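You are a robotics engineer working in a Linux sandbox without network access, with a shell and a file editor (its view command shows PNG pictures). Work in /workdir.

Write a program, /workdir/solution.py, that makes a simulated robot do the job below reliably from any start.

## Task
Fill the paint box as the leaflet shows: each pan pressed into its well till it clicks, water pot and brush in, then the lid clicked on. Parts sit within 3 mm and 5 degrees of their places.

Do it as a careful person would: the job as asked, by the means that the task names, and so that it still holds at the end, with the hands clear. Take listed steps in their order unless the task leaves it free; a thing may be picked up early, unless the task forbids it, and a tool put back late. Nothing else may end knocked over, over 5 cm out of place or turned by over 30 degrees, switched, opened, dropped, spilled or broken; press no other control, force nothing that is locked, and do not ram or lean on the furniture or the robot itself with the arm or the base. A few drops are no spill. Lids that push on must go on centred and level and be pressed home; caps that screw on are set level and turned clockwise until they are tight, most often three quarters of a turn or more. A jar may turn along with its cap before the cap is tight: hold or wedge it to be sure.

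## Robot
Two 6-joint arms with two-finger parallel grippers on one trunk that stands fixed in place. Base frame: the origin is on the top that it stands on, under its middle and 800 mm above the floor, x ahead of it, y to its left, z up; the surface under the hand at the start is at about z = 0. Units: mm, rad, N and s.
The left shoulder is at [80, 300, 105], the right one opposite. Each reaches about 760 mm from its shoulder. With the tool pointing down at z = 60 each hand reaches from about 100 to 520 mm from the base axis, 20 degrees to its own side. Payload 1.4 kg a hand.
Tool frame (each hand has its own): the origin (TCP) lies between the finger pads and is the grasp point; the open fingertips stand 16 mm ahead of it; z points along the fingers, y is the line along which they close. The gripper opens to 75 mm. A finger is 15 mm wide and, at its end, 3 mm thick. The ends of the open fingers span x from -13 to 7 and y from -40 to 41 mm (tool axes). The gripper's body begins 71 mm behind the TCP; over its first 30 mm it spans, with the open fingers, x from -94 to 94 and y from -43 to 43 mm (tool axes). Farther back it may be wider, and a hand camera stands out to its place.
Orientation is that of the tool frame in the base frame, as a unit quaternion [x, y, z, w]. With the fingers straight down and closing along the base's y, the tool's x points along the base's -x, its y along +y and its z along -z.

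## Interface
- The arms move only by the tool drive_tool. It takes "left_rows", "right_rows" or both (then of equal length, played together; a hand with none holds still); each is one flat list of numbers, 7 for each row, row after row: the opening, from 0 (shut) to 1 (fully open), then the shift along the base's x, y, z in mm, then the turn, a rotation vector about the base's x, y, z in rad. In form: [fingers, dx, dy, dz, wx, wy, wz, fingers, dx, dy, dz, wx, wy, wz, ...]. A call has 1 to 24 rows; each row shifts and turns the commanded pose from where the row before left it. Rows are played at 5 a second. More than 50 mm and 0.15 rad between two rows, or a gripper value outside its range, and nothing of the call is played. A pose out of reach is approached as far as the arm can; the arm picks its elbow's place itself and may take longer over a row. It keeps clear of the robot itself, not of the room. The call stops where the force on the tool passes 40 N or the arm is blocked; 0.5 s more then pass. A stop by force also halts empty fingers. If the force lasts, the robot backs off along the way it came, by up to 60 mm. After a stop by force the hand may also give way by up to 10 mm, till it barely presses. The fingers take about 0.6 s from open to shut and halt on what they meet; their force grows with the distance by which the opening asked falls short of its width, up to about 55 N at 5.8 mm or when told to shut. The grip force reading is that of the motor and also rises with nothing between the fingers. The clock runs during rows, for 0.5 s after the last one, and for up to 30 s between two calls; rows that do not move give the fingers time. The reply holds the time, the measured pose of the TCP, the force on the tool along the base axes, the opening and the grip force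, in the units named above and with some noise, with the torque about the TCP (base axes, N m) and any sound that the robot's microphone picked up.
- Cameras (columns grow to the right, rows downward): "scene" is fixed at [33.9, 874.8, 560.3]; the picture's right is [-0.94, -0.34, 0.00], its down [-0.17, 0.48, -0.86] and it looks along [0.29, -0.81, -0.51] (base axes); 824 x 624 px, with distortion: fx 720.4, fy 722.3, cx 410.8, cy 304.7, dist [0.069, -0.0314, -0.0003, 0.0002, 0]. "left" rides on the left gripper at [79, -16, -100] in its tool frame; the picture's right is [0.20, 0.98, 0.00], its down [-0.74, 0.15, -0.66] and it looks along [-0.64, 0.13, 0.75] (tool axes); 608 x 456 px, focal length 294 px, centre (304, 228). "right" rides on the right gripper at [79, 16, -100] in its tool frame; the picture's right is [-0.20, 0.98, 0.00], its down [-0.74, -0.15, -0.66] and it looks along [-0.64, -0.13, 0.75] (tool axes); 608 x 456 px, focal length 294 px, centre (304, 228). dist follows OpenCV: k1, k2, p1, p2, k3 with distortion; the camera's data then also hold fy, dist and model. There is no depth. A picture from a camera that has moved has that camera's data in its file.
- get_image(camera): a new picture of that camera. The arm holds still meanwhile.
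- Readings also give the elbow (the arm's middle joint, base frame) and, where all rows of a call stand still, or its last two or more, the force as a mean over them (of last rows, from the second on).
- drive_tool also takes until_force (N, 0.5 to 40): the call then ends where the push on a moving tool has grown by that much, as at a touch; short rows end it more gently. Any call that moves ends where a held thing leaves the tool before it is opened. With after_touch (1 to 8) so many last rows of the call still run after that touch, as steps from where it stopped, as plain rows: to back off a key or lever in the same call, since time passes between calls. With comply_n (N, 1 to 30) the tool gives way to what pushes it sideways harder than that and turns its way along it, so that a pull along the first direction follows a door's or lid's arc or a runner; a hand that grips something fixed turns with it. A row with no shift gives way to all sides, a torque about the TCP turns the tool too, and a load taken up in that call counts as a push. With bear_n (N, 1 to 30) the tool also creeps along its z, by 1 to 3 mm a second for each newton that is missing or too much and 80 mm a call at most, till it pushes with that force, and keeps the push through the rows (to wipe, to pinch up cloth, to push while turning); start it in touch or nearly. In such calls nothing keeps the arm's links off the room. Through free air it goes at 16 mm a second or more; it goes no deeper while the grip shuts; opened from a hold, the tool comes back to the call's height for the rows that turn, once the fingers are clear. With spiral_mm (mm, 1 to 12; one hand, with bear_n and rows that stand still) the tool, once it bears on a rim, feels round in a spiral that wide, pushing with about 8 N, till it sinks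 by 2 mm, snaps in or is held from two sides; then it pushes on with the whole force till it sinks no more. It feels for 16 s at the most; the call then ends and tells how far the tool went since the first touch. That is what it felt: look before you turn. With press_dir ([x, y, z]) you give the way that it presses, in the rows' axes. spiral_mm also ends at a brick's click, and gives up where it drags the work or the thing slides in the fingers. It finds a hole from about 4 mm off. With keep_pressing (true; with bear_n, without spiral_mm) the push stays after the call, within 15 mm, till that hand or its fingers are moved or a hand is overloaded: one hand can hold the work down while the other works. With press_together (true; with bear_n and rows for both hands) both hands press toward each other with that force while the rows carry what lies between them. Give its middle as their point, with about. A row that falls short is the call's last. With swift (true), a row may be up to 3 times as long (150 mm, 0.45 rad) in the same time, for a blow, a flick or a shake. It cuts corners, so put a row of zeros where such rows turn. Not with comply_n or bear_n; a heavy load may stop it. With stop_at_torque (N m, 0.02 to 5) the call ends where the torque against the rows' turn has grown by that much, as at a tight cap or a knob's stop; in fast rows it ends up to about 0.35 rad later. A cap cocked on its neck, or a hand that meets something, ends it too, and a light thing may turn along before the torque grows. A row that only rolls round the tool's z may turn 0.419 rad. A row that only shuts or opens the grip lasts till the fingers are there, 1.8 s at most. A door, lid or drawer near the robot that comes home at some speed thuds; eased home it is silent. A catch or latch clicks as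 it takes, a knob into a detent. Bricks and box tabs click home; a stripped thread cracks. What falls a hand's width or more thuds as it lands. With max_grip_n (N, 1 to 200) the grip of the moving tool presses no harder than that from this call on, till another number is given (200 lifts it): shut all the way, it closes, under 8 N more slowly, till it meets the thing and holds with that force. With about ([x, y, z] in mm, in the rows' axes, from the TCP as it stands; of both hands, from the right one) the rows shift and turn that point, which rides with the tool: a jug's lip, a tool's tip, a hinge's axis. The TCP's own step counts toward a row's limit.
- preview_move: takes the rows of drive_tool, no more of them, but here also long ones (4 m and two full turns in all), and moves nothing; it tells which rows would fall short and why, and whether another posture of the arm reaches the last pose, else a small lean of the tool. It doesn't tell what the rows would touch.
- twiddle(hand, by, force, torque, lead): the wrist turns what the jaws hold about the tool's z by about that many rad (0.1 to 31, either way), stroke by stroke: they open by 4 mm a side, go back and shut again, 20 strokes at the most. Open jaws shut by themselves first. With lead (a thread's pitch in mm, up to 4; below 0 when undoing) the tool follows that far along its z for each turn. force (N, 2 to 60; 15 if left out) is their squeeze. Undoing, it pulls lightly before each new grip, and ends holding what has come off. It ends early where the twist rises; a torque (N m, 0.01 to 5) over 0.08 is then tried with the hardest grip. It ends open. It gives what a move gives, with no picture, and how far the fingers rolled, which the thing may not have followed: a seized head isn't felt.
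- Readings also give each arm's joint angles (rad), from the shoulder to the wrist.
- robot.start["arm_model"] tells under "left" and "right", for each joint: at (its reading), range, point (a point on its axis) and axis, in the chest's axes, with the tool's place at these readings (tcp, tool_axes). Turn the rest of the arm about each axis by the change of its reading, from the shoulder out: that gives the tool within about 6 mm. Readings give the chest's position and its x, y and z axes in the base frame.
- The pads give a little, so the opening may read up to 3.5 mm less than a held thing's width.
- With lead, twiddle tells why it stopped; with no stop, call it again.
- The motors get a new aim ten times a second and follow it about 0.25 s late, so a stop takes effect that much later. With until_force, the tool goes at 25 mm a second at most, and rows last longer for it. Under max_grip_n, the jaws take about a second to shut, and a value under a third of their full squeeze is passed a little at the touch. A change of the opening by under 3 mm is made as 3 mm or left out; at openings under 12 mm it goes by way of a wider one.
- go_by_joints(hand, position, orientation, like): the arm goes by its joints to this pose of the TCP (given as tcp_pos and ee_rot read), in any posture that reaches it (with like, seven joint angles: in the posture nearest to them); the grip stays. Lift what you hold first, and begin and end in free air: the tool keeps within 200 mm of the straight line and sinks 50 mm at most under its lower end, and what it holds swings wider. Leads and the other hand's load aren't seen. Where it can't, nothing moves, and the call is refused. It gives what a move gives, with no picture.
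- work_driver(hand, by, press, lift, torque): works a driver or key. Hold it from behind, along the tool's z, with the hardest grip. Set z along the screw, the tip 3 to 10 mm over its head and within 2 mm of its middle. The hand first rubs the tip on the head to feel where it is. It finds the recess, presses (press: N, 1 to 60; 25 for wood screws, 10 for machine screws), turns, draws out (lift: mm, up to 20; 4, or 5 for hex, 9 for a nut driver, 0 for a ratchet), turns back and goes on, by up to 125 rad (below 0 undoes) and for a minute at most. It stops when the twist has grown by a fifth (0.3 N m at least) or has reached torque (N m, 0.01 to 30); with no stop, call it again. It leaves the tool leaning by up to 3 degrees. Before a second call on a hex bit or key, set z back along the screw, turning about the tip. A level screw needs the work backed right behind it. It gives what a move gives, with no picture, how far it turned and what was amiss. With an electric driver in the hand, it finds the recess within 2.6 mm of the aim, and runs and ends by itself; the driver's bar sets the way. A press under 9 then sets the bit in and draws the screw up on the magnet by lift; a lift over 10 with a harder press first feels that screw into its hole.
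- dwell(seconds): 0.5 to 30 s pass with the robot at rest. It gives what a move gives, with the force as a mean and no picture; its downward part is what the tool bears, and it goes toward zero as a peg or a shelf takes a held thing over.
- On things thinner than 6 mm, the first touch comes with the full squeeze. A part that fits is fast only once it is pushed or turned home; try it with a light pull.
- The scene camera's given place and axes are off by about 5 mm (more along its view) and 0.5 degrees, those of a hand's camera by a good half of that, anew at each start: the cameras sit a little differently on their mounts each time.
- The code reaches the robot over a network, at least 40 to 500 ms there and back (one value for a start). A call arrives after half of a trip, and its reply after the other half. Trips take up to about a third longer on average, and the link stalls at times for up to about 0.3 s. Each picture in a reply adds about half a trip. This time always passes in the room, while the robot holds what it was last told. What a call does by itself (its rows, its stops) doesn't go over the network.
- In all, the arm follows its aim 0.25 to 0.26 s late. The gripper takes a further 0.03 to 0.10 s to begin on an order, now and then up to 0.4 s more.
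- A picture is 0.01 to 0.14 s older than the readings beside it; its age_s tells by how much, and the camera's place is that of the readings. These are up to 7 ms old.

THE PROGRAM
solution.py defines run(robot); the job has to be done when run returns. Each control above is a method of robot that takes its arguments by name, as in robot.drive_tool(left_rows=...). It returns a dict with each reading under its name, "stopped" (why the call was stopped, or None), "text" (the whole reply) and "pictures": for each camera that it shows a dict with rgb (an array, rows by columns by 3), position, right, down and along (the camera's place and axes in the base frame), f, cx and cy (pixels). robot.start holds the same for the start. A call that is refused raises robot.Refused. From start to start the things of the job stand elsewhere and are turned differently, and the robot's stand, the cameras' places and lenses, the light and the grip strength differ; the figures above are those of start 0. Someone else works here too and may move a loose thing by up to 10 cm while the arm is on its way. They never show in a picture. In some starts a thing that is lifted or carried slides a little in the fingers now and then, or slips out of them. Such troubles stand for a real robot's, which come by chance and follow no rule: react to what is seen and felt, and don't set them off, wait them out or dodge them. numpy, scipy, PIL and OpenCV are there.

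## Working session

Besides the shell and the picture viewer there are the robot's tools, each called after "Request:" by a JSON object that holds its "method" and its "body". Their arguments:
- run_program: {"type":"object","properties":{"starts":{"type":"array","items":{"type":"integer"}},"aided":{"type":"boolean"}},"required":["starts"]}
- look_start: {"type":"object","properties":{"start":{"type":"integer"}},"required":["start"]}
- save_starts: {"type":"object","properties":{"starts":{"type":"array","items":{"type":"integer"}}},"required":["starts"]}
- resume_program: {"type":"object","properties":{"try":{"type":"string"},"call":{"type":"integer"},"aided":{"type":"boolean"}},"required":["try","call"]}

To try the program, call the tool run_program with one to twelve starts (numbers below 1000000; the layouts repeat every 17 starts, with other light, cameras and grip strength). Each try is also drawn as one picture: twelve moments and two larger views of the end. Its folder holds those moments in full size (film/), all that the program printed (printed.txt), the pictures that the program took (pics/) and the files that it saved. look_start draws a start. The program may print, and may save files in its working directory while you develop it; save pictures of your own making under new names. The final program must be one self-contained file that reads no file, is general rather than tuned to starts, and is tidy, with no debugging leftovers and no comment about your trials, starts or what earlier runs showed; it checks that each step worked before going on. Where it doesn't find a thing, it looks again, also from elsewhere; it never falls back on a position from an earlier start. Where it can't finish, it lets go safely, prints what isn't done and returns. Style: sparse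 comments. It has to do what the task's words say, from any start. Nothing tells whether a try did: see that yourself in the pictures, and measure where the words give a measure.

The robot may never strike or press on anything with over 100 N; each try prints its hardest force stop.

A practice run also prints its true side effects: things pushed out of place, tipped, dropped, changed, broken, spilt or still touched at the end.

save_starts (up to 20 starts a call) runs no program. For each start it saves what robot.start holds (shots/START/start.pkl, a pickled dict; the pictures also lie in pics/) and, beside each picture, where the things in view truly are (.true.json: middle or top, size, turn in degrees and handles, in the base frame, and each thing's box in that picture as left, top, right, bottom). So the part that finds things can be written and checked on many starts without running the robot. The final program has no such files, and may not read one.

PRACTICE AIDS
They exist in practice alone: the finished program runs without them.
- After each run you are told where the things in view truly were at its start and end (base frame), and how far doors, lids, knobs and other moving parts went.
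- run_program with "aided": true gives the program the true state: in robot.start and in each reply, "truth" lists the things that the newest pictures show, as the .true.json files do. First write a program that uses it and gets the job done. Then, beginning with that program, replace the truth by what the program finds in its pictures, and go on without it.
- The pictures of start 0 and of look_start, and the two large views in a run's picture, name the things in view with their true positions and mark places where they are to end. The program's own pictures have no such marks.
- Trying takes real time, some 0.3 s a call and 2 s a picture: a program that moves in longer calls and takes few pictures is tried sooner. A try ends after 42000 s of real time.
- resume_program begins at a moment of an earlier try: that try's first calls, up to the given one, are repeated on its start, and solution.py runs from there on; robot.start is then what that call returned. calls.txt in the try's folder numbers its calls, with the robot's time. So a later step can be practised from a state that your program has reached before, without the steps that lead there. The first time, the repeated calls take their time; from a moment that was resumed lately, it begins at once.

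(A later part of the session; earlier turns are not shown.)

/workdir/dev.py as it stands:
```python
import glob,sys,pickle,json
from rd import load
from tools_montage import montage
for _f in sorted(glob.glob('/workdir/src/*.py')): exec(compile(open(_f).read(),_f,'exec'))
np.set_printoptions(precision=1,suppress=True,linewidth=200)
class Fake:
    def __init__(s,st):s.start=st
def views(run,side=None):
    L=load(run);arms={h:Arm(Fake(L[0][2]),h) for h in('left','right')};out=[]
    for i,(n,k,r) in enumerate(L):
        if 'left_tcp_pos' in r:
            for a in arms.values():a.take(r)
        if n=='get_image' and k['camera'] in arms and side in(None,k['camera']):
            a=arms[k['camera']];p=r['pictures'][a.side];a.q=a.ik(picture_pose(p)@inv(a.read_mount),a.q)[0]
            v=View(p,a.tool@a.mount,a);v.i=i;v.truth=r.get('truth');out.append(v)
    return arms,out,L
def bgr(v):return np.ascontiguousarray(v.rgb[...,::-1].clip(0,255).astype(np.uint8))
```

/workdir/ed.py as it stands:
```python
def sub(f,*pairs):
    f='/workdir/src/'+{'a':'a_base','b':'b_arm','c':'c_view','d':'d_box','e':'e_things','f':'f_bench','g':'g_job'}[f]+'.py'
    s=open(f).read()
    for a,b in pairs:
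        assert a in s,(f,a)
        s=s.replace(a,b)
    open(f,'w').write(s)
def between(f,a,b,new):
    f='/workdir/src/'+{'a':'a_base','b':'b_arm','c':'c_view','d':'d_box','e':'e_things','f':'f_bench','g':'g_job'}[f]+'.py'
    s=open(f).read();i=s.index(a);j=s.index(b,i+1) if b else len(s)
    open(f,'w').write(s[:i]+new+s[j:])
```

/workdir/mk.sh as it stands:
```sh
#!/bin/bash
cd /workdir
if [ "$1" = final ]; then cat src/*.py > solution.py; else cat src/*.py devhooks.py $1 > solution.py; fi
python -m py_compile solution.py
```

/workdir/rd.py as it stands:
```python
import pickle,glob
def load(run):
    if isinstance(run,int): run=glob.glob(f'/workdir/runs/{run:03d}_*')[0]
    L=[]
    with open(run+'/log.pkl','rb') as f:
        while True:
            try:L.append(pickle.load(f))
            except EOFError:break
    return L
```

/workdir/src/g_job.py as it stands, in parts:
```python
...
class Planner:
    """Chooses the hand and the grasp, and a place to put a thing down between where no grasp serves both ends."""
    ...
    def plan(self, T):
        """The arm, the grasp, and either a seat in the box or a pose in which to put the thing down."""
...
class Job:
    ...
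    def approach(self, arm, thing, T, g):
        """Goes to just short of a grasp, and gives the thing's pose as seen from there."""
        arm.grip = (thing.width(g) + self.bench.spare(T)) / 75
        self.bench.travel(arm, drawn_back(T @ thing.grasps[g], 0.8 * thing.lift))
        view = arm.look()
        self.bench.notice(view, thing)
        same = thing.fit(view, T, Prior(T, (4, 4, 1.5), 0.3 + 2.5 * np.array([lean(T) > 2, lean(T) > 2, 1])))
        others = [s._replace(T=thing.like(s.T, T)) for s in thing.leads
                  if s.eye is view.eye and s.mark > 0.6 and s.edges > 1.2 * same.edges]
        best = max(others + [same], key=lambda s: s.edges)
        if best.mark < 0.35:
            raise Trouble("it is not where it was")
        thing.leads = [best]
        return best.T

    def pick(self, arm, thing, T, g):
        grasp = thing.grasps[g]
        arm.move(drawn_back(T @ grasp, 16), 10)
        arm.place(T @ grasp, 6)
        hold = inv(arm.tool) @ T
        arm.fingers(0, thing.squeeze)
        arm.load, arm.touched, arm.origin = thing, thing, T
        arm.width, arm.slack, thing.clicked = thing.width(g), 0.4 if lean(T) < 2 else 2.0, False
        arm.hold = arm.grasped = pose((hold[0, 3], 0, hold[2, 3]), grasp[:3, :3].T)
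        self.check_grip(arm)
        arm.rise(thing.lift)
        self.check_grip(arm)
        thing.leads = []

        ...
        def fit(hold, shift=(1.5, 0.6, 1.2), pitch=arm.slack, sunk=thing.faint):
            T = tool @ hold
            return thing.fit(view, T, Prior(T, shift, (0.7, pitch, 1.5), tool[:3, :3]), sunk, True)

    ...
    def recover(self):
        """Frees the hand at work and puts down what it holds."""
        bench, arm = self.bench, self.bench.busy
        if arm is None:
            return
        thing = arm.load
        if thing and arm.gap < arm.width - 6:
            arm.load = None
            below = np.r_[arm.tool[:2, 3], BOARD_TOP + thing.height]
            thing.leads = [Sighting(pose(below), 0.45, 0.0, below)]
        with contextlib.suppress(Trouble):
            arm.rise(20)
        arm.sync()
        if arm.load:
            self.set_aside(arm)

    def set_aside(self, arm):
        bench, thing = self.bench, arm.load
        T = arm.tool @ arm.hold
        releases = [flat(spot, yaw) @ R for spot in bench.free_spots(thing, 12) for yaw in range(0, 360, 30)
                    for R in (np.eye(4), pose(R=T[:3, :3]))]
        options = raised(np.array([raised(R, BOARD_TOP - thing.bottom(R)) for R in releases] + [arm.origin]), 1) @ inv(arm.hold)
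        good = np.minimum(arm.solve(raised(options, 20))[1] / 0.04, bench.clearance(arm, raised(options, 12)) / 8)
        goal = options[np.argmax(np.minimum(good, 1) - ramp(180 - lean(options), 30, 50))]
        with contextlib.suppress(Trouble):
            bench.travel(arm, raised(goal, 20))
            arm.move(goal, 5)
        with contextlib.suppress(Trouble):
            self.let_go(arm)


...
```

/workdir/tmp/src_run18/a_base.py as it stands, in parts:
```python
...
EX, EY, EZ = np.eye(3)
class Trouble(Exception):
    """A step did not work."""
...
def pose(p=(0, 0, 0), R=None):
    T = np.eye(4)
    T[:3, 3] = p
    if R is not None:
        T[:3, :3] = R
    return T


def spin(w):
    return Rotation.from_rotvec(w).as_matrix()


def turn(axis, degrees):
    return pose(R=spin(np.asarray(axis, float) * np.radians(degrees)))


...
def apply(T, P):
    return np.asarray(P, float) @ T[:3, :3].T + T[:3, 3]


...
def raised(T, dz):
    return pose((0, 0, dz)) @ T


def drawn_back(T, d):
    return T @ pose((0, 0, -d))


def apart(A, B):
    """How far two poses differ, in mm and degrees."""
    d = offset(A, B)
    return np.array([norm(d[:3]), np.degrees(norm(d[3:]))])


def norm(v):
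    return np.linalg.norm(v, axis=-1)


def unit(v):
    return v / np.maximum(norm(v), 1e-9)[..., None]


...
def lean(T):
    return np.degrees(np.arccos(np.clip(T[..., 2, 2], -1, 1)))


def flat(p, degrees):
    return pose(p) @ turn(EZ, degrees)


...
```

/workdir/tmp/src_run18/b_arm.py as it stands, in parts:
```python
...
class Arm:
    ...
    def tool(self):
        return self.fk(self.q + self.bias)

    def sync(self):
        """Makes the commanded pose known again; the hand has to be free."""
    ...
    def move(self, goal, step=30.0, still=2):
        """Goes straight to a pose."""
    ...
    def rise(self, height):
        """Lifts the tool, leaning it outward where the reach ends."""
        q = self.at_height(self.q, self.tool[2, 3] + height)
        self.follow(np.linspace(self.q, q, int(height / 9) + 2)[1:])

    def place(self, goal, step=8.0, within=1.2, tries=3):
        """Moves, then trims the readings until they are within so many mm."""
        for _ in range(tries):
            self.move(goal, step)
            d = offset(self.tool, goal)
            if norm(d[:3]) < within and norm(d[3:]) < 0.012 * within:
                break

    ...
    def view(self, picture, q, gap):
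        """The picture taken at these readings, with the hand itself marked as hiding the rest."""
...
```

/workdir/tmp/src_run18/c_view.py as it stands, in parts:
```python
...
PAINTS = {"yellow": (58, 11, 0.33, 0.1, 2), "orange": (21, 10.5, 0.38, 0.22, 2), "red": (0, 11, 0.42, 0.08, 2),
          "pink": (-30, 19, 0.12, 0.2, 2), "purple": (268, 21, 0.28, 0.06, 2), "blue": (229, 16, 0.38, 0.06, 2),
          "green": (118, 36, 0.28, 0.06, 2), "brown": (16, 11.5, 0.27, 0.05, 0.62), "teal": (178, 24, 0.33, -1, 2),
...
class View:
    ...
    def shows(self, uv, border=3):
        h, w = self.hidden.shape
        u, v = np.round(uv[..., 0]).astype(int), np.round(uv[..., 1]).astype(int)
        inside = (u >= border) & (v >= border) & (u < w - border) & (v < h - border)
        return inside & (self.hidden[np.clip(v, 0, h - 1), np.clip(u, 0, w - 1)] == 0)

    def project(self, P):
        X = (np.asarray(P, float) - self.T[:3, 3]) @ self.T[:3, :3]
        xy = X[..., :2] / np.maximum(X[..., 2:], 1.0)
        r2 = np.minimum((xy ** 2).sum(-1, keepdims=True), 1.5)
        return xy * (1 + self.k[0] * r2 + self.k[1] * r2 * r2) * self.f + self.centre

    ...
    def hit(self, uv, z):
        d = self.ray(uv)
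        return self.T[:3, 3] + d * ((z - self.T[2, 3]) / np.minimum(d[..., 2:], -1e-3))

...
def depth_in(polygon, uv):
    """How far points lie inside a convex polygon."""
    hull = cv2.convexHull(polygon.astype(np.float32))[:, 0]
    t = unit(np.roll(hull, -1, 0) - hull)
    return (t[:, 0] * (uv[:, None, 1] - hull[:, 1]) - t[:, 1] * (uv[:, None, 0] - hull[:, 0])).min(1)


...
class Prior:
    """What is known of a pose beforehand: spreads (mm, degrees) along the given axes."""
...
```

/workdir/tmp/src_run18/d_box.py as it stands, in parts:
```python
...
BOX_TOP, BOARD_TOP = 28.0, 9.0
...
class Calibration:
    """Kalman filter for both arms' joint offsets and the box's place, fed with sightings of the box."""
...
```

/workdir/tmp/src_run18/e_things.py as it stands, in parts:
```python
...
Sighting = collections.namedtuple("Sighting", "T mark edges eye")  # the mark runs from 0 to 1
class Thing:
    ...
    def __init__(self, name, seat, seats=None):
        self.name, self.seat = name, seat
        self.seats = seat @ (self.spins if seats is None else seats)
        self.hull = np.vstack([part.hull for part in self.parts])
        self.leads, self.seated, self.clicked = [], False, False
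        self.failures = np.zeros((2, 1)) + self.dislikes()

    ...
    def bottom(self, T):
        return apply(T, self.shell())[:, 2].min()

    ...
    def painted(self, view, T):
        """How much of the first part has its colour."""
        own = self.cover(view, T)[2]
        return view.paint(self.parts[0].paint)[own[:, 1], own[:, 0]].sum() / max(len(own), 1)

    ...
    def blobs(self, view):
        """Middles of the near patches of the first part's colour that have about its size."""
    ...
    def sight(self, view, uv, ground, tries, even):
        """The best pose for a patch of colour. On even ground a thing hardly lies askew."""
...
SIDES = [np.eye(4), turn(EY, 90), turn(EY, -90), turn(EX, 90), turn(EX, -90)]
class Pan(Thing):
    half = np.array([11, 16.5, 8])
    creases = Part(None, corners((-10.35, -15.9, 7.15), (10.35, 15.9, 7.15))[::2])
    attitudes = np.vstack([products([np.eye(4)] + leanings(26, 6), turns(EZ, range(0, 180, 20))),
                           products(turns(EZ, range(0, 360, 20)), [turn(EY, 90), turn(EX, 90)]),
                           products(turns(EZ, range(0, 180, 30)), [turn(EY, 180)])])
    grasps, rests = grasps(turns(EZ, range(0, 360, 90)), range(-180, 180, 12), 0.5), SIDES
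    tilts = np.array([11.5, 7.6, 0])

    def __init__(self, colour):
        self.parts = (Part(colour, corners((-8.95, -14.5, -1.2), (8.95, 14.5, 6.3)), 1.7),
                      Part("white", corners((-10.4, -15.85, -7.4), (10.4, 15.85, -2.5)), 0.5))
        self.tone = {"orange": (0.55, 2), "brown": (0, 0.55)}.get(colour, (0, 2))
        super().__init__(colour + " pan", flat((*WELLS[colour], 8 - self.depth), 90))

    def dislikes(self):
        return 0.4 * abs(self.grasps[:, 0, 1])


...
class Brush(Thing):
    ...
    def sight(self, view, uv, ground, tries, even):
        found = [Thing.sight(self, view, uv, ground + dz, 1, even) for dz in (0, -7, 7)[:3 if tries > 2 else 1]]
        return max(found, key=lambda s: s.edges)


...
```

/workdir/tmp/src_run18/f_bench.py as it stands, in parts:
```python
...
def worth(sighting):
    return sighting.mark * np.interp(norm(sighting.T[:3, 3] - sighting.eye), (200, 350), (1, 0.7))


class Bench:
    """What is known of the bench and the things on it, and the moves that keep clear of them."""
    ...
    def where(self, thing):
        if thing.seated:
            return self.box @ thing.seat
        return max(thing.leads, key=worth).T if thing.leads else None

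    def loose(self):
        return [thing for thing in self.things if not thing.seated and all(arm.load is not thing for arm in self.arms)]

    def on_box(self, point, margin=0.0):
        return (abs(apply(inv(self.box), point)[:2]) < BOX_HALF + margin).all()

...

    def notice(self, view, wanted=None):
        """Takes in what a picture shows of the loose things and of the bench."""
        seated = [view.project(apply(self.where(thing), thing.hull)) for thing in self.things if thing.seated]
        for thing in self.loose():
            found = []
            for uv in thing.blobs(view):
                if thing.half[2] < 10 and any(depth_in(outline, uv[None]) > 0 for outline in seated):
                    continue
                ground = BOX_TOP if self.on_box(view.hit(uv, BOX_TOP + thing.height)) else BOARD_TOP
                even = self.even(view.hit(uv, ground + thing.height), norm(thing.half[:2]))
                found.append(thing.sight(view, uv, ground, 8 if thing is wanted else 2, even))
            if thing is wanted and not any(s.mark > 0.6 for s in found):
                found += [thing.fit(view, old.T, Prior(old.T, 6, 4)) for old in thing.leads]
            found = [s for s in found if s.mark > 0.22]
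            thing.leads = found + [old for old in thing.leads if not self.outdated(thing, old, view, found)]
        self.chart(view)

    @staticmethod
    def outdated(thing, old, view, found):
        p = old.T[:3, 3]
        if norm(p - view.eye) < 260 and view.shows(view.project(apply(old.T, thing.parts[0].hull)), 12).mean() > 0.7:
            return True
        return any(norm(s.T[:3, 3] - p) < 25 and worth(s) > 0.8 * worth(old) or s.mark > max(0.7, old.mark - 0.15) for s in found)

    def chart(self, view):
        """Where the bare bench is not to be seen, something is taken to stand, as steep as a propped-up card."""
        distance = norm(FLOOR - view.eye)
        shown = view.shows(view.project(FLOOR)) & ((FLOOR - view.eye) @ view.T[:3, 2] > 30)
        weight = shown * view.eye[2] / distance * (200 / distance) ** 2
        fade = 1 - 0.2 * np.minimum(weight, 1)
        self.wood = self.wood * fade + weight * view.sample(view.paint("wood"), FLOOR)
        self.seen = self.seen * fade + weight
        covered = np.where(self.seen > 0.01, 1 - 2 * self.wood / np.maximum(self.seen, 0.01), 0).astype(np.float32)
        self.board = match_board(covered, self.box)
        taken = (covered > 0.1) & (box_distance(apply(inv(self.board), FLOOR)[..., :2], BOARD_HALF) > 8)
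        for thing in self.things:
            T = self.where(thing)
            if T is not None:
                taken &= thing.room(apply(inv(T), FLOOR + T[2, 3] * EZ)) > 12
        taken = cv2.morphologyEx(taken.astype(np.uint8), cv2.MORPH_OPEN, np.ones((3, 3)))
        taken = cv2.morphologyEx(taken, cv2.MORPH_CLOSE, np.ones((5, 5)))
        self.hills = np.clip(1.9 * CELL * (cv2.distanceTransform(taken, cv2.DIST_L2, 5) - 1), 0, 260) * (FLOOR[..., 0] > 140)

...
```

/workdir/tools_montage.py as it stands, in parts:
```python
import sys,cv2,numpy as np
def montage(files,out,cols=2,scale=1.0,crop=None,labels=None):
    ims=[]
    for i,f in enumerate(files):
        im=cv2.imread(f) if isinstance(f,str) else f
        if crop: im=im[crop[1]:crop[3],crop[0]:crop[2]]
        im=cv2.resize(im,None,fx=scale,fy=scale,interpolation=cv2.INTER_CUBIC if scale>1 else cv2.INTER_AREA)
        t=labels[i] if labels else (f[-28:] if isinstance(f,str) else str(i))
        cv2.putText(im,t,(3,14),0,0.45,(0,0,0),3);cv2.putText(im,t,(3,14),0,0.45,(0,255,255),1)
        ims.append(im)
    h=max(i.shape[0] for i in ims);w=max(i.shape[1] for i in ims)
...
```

View /workdir/tmp/a.png

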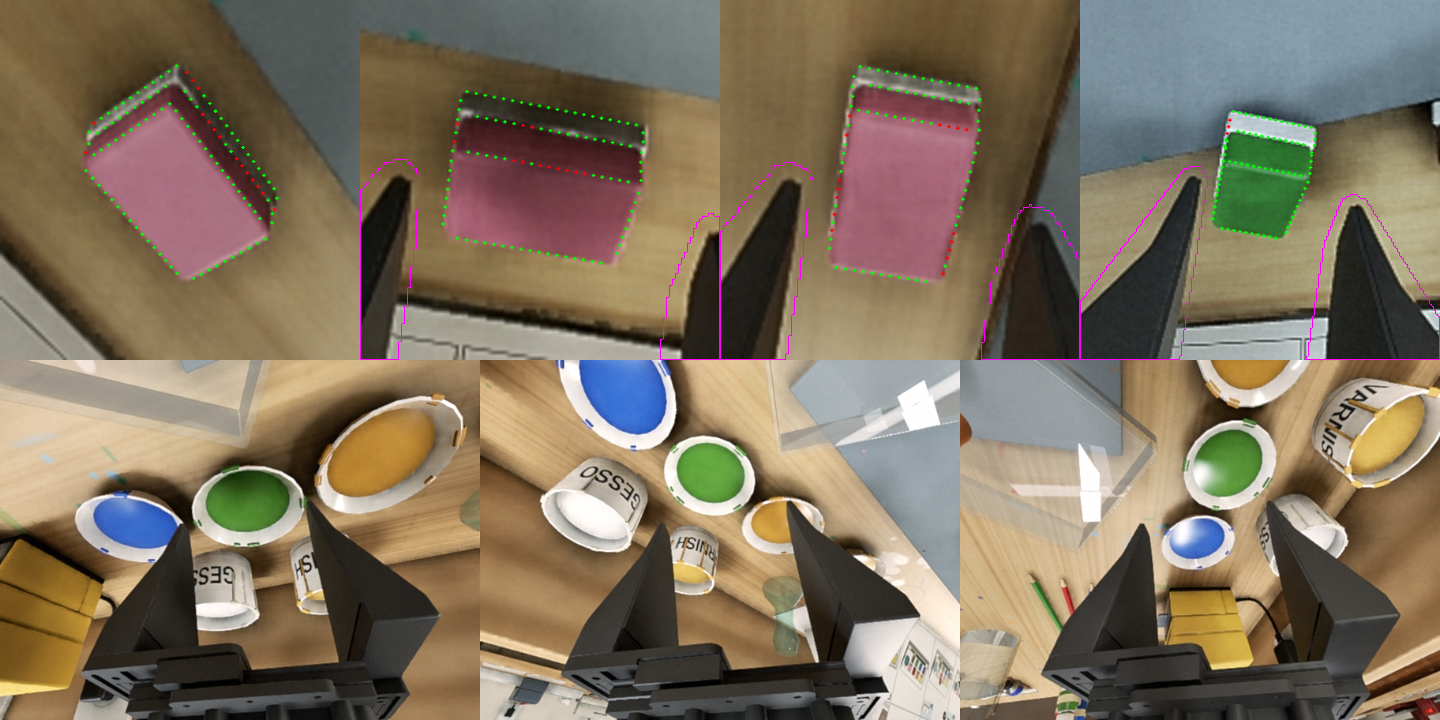

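```bash
cd /workdir && python - <<'E'
from ed import *
sub('c',('"pink": (-30, 19, 0.12, 0.2, 2)','"pink": (-28, 20, 0.12, 0.2, 2)'))
sub('g',('''        same = thing.fit(view, T, Prior(T, (4, 4, 1.5), 0.3 + 2.5 * np.array([lean(T) > 2, lean(T) > 2, 1])))
''','''        same = thing.fit(view, T, Prior(T, (4, 4, 1.5), 0.3 + 2.5 * np.array([lean(T) > 2, lean(T) > 2, 1])), shaded=True)
'''),
('''        if best.mark < 0.35:
            raise Trouble("it is not where it was")''','''        if best.mark < 0.4 or thing.painted(view, best.T) < 0.25:
            raise Trouble("it is not where it was")'''),
('arm.move(drawn_back(T @ grasp, 16), 10)','arm.place(drawn_back(T @ grasp, 16), 10, 2.5, 2)'))
between('g','        thing = arm.load\n        if thing and arm.gap < arm.width - 6:','    def set_aside','''        below = np.r_[arm.tool[:2, 3], BOX_TOP]
        with contextlib.suppress(Trouble):
            arm.rise(20)
        arm.sync()
        if arm.load and arm.gap < arm.width - 11:
            arm.load.leads, arm.load = [Sighting(pose(below), 0.45, 0.0, below)], None
        if arm.load:
            self.set_aside(arm)

''')
between('f','    def notice(self, view, wanted=None):','    def chart(self, view):','''    def notice(self, view, wanted=None):
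        """Takes in what a picture shows of the loose things and of the bench."""
        seated = [(self.where(thing), thing.hull) for thing in self.things if thing.seated]
        outlines = [view.project(apply(T, hull)) for T, hull in seated]
        for thing in self.loose():
            found = []
            for uv in thing.blobs(view):
                over = thing.half[2] < 10 and any(depth_in(outline, uv[None]) > 0 for outline in outlines)
                if over and not (thing is wanted and thing.dropped):
                    continue
                ground = BOX_TOP + 8 * over if self.on_box(view.hit(uv, BOX_TOP + thing.height)) else BOARD_TOP
                even = self.even(view.hit(uv, ground + thing.height), norm(thing.half[:2]))
                s = thing.sight(view, uv, ground, 8 if thing is wanted else 2, even)
                if s.mark > 0.22 and not (over and any(apart(T, s.T)[0] < 14 for T, _ in seated)):
                    found.append(s)
            if thing is wanted and not any(s.mark > 0.6 for s in found):
                found += [thing.fit(view, old.T, Prior(old.T, 6, 4)) for old in thing.leads]
            found = [s for s in found if s.mark > 0.22]
            kept = [old._replace(mark=old.mark * self.standing(thing, old, view, found, thing is wanted)) for old in thing.leads]
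            thing.leads = found + [old for old in kept if old.mark > 0.22]
        self.chart(view)

    @staticmethod
    def standing(thing, old, view, found, sought):
        """How much of an earlier sighting's worth is left after this picture."""
        p = old.T[:3, 3]
        if any(norm(s.T[:3, 3] - p) < 25 and worth(s) > 0.8 * worth(old) or s.mark > max(0.7, old.mark - 0.15) for s in found):
            return 0.0
        if norm(p - view.eye) < 260 and view.shows(view.project(apply(old.T, thing.parts[0].hull)), 12).mean() > 0.7:
            return 0.0 if sought else 0.7
        return 1.0

''')
sub('e',('self.leads, self.seated, self.clicked = [], False, False','self.leads, self.seated, self.clicked, self.dropped = [], False, False, False'))
sub('g',('''            arm.load.leads, arm.load = [Sighting(pose(below), 0.45, 0.0, below)], None
''','''            arm.load.leads, arm.load.dropped = [Sighting(pose(below), 0.45, 0.0, below)], True
            arm.load = None
'''))
E
cat t23.py | head -40
```

```text
from dev import *
import time
NAMES={'water pot':'little','brush':'short','lid':'paint box lid'}
for k in map(int,sys.argv[1:]):
    st=pickle.load(open(f'shots/{k}/start.pkl','rb'));tr={}
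    for f in glob.glob(f'shots/{k}/**/*.true.json',recursive=True):
        j=json.load(open(f));j=j['things'] if isinstance(j,dict) else j
        for t in j:tr[t['name']]=t
    b=Bench(Fake(st));get=lambda th:[t for n,t in tr.items() if n.startswith(NAMES.get(th.name,th.name.split()[0]))][0]
    c=get(b.things[9])['centre'];b.calibration=Calibration(b.arms,flat((c[0]-125,c[1],28),0));b.board=flat((c[0]-75,c[1],0),0)
    for th in b.things:
        t=get(th);T=flat(t['centre'],t['yaw']+(90 if th.name=='lid' else 0))
        if th.name=='lid':T=raised(T,-10)
        if th.name=='brush':T=flat(t['centre'],0)
        elif t['tilt']>80:T=T@turn(EY,90)
        th.leads=[Sighting(T,1,1,T[:3,3])]
    out=[];t0=time.time()
    for th in b.things:
        o=th.name[:3]
        for _ in range(4):
            T=b.where(th)
            try:arm,g,seat,rel=Planner(b,th).plan(T)
            except Trouble as e:o+=' FAIL';break
            o+=f' {arm.side[0]}{th.width(g):.0f}/{180-lean(th.grasps[g]):.0f}'
            if seat is not None:break
            o+=f'>({rel[0,3]:.0f},{rel[1,3]:.0f},l{lean(rel):.0f})'
            R=flat(rel[:3,3],heading(rel)) if lean(rel)<40 else rel
            th.leads=[Sighting(raised(R,9-th.bottom(R)),1,1,R[:3,3])]
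        th.seated=True;out.append(o)
    print(k,c[:2],' | '.join(out),f'{time.time()-t0:.0f}s',flush=True)
```

```bash
cd /workdir && python - <<'E'
from ed import *
sub('g',('if arm.load and arm.gap < arm.width - 11:','if arm.load and arm.gap < 4:'))
E
cat > t42.py <<'E'
from dev import *
import time
rng=np.random.default_rng(int(sys.argv[1]))
for k,c in ((1,(285,50)),(8,(285,-150)),(2,(235,0))):
  st=pickle.load(open(f'shots/{k}/start.pkl','rb'))
  cases=[('green pan','board',turn(EY,180)),('green pan','board',turn(EX,90)),('green pan','box',turn(EY,90)),('green pan','box',turn(EY,180)),('green pan','pans',np.eye(4)),('green pan','pans',turn(EY,90)),('green pan','well',np.eye(4)),('green pan','box',turn(EX,25)),
    ('water pot','board',turn(EY,90)),('water pot','pans',turn(EY,90)),('water pot','pans',np.eye(4)),('brush','pans',np.eye(4)),('brush','board',np.eye(4)),('lid','lidbox',turn(EX,8))]
  out=[]
  for name,where,R in cases[int(sys.argv[1])::2]:
    b=Bench(Fake(st));b.calibration=Calibration(b.arms,flat((*c,28),0));b.board=flat((c[0]+50,c[1],0),0)
    for th in b.things:
        if th.name==name:break
        th.seated=True
    p,z={'board':((c[0]+60,c[1]+170),9),'box':((c[0]-10,c[1]-70),28),'pans':((c[0]+15,c[1]+40),38),'well':((c[0]-16.4,c[1]-34),23),'lidbox':((c[0]+20,c[1]-30),30)}[where]
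    T=flat((*p,0),90 if where=='well' else rng.uniform(0,360))@R;T=raised(T,z-th.bottom(T));th.leads=[Sighting(T,1,1,T[:3,3])]
    o=f'{name[:3]}/{where}/l{lean(T):.0f}:';t0=time.time()
    for _ in range(6):
        T=b.where(th)
        try:arm,g,seat,rel=Planner(b,th).plan(T)
        except Trouble as e:o+=' FAIL';break
        o+=f' {arm.side[0]}'
        if seat is not None:o+=' ok';break
        o+=f'>l{lean(rel):.0f}'
        up=rel[2,:3];i=abs(up).argmax();w=np.cross(rel[:3,i]*np.sign(up[i]),EZ);R=pose(rel[:3,3],spin(unit(w)*np.arcsin(min(norm(w),1)))@rel[:3,:3])
        if name=='brush':R=rel
        th.leads=[Sighting(raised(R,9-th.bottom(R)),1,1,R[:3,3])]
    out.append(o+f' {time.time()-t0:.0f}s')
  print(k,' | '.join(out),flush=True)
E
(python t42.py 0 & python t42.py 1; wait)
```

```text
1 gre/board/l90: l>l16 l ok 0s | gre/box/l180: FAIL 4s | gre/pans/l90: l>l16 l ok 0s | gre/box/l25: r>l0 r ok 1s | wat/pans/l90: l>l16 r ok 1s | bru/pans/l0: l ok 1s | lid/lidbox/l8: l ok 0s
1 gre/board/l180: l>l106 r>l16 r ok 4s | gre/box/l90: l>l30 l ok 0s | gre/pans/l0: l ok 0s | gre/well/l0: l ok 0s | wat/board/l90: l>l90 r>l16 r ok 13s | wat/pans/l0: l ok 0s | bru/board/l0: l ok 0s
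8 gre/board/l90: l>l16 r ok 0s | gre/box/l180: FAIL 4s | gre/pans/l90: r>l90 l>l16 r ok 4s | gre/box/l25: r>l0 r ok 1s | wat/pans/l90: r>l16 r ok 1s | bru/pans/l0: r>l0 r ok 1s | lid/lidbox/l8: r ok 0s
8 gre/board/l180: l>l106 l>l30 r ok 4s | gre/box/l90: r>l16 r ok 0s | gre/pans/l0: r ok 0s | gre/well/l0: r ok 0s | wat/board/l90: r>l30 r ok 1s | wat/pans/l0: r ok 0s | bru/board/l0: r ok 1s
2 gre/board/l90: l>l30 l ok 0s | gre/box/l180: FAIL 4s | gre/pans/l90: l>l16 l ok 0s | gre/box/l25: r>l0 r ok 1s | wat/pans/l90: l>l16 l ok 1s | bru/pans/l0: l ok 0s | lid/lidbox/l8: l ok 0s
2 gre/board/l180: l>l106 l>l30 l ok 4s | gre/box/l90: r>l90 r>l30 r ok 4s | gre/pans/l0: l ok 0s | gre/well/l0: l ok 0s | wat/board/l90: l>l16 l ok 1s | wat/pans/l0: r ok 0s | bru/board/l0: l>l0 l ok 1s
```

```bash
cd /workdir && python - <<'E'
from ed import *
sub('e',("range(-180, 180, 12), 0.5), SIDES\n","range(-180, 180, 12), 0.5), SIDES + [turn(EY, 180)]\n"))
E
python t42.py 1 | cut -c1-100; ./mk.sh
```

```text
1 gre/board/l90: l>l16 l ok 0s | gre/box/l180: r>l180 r>l106 r>l16 r ok 10s | gre/pans/l90: l>l16 l 
8 gre/board/l90: l>l16 r ok 0s | gre/box/l180: r>l180 l>l106 r>l30 r ok 9s | gre/pans/l90: r>l90 l>l
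2 gre/board/l90: l>l30 l ok 0s | gre/box/l180: r>l180 r>l106 r>l30 r ok 10s | gre/pans/l90: l>l16 l 
```

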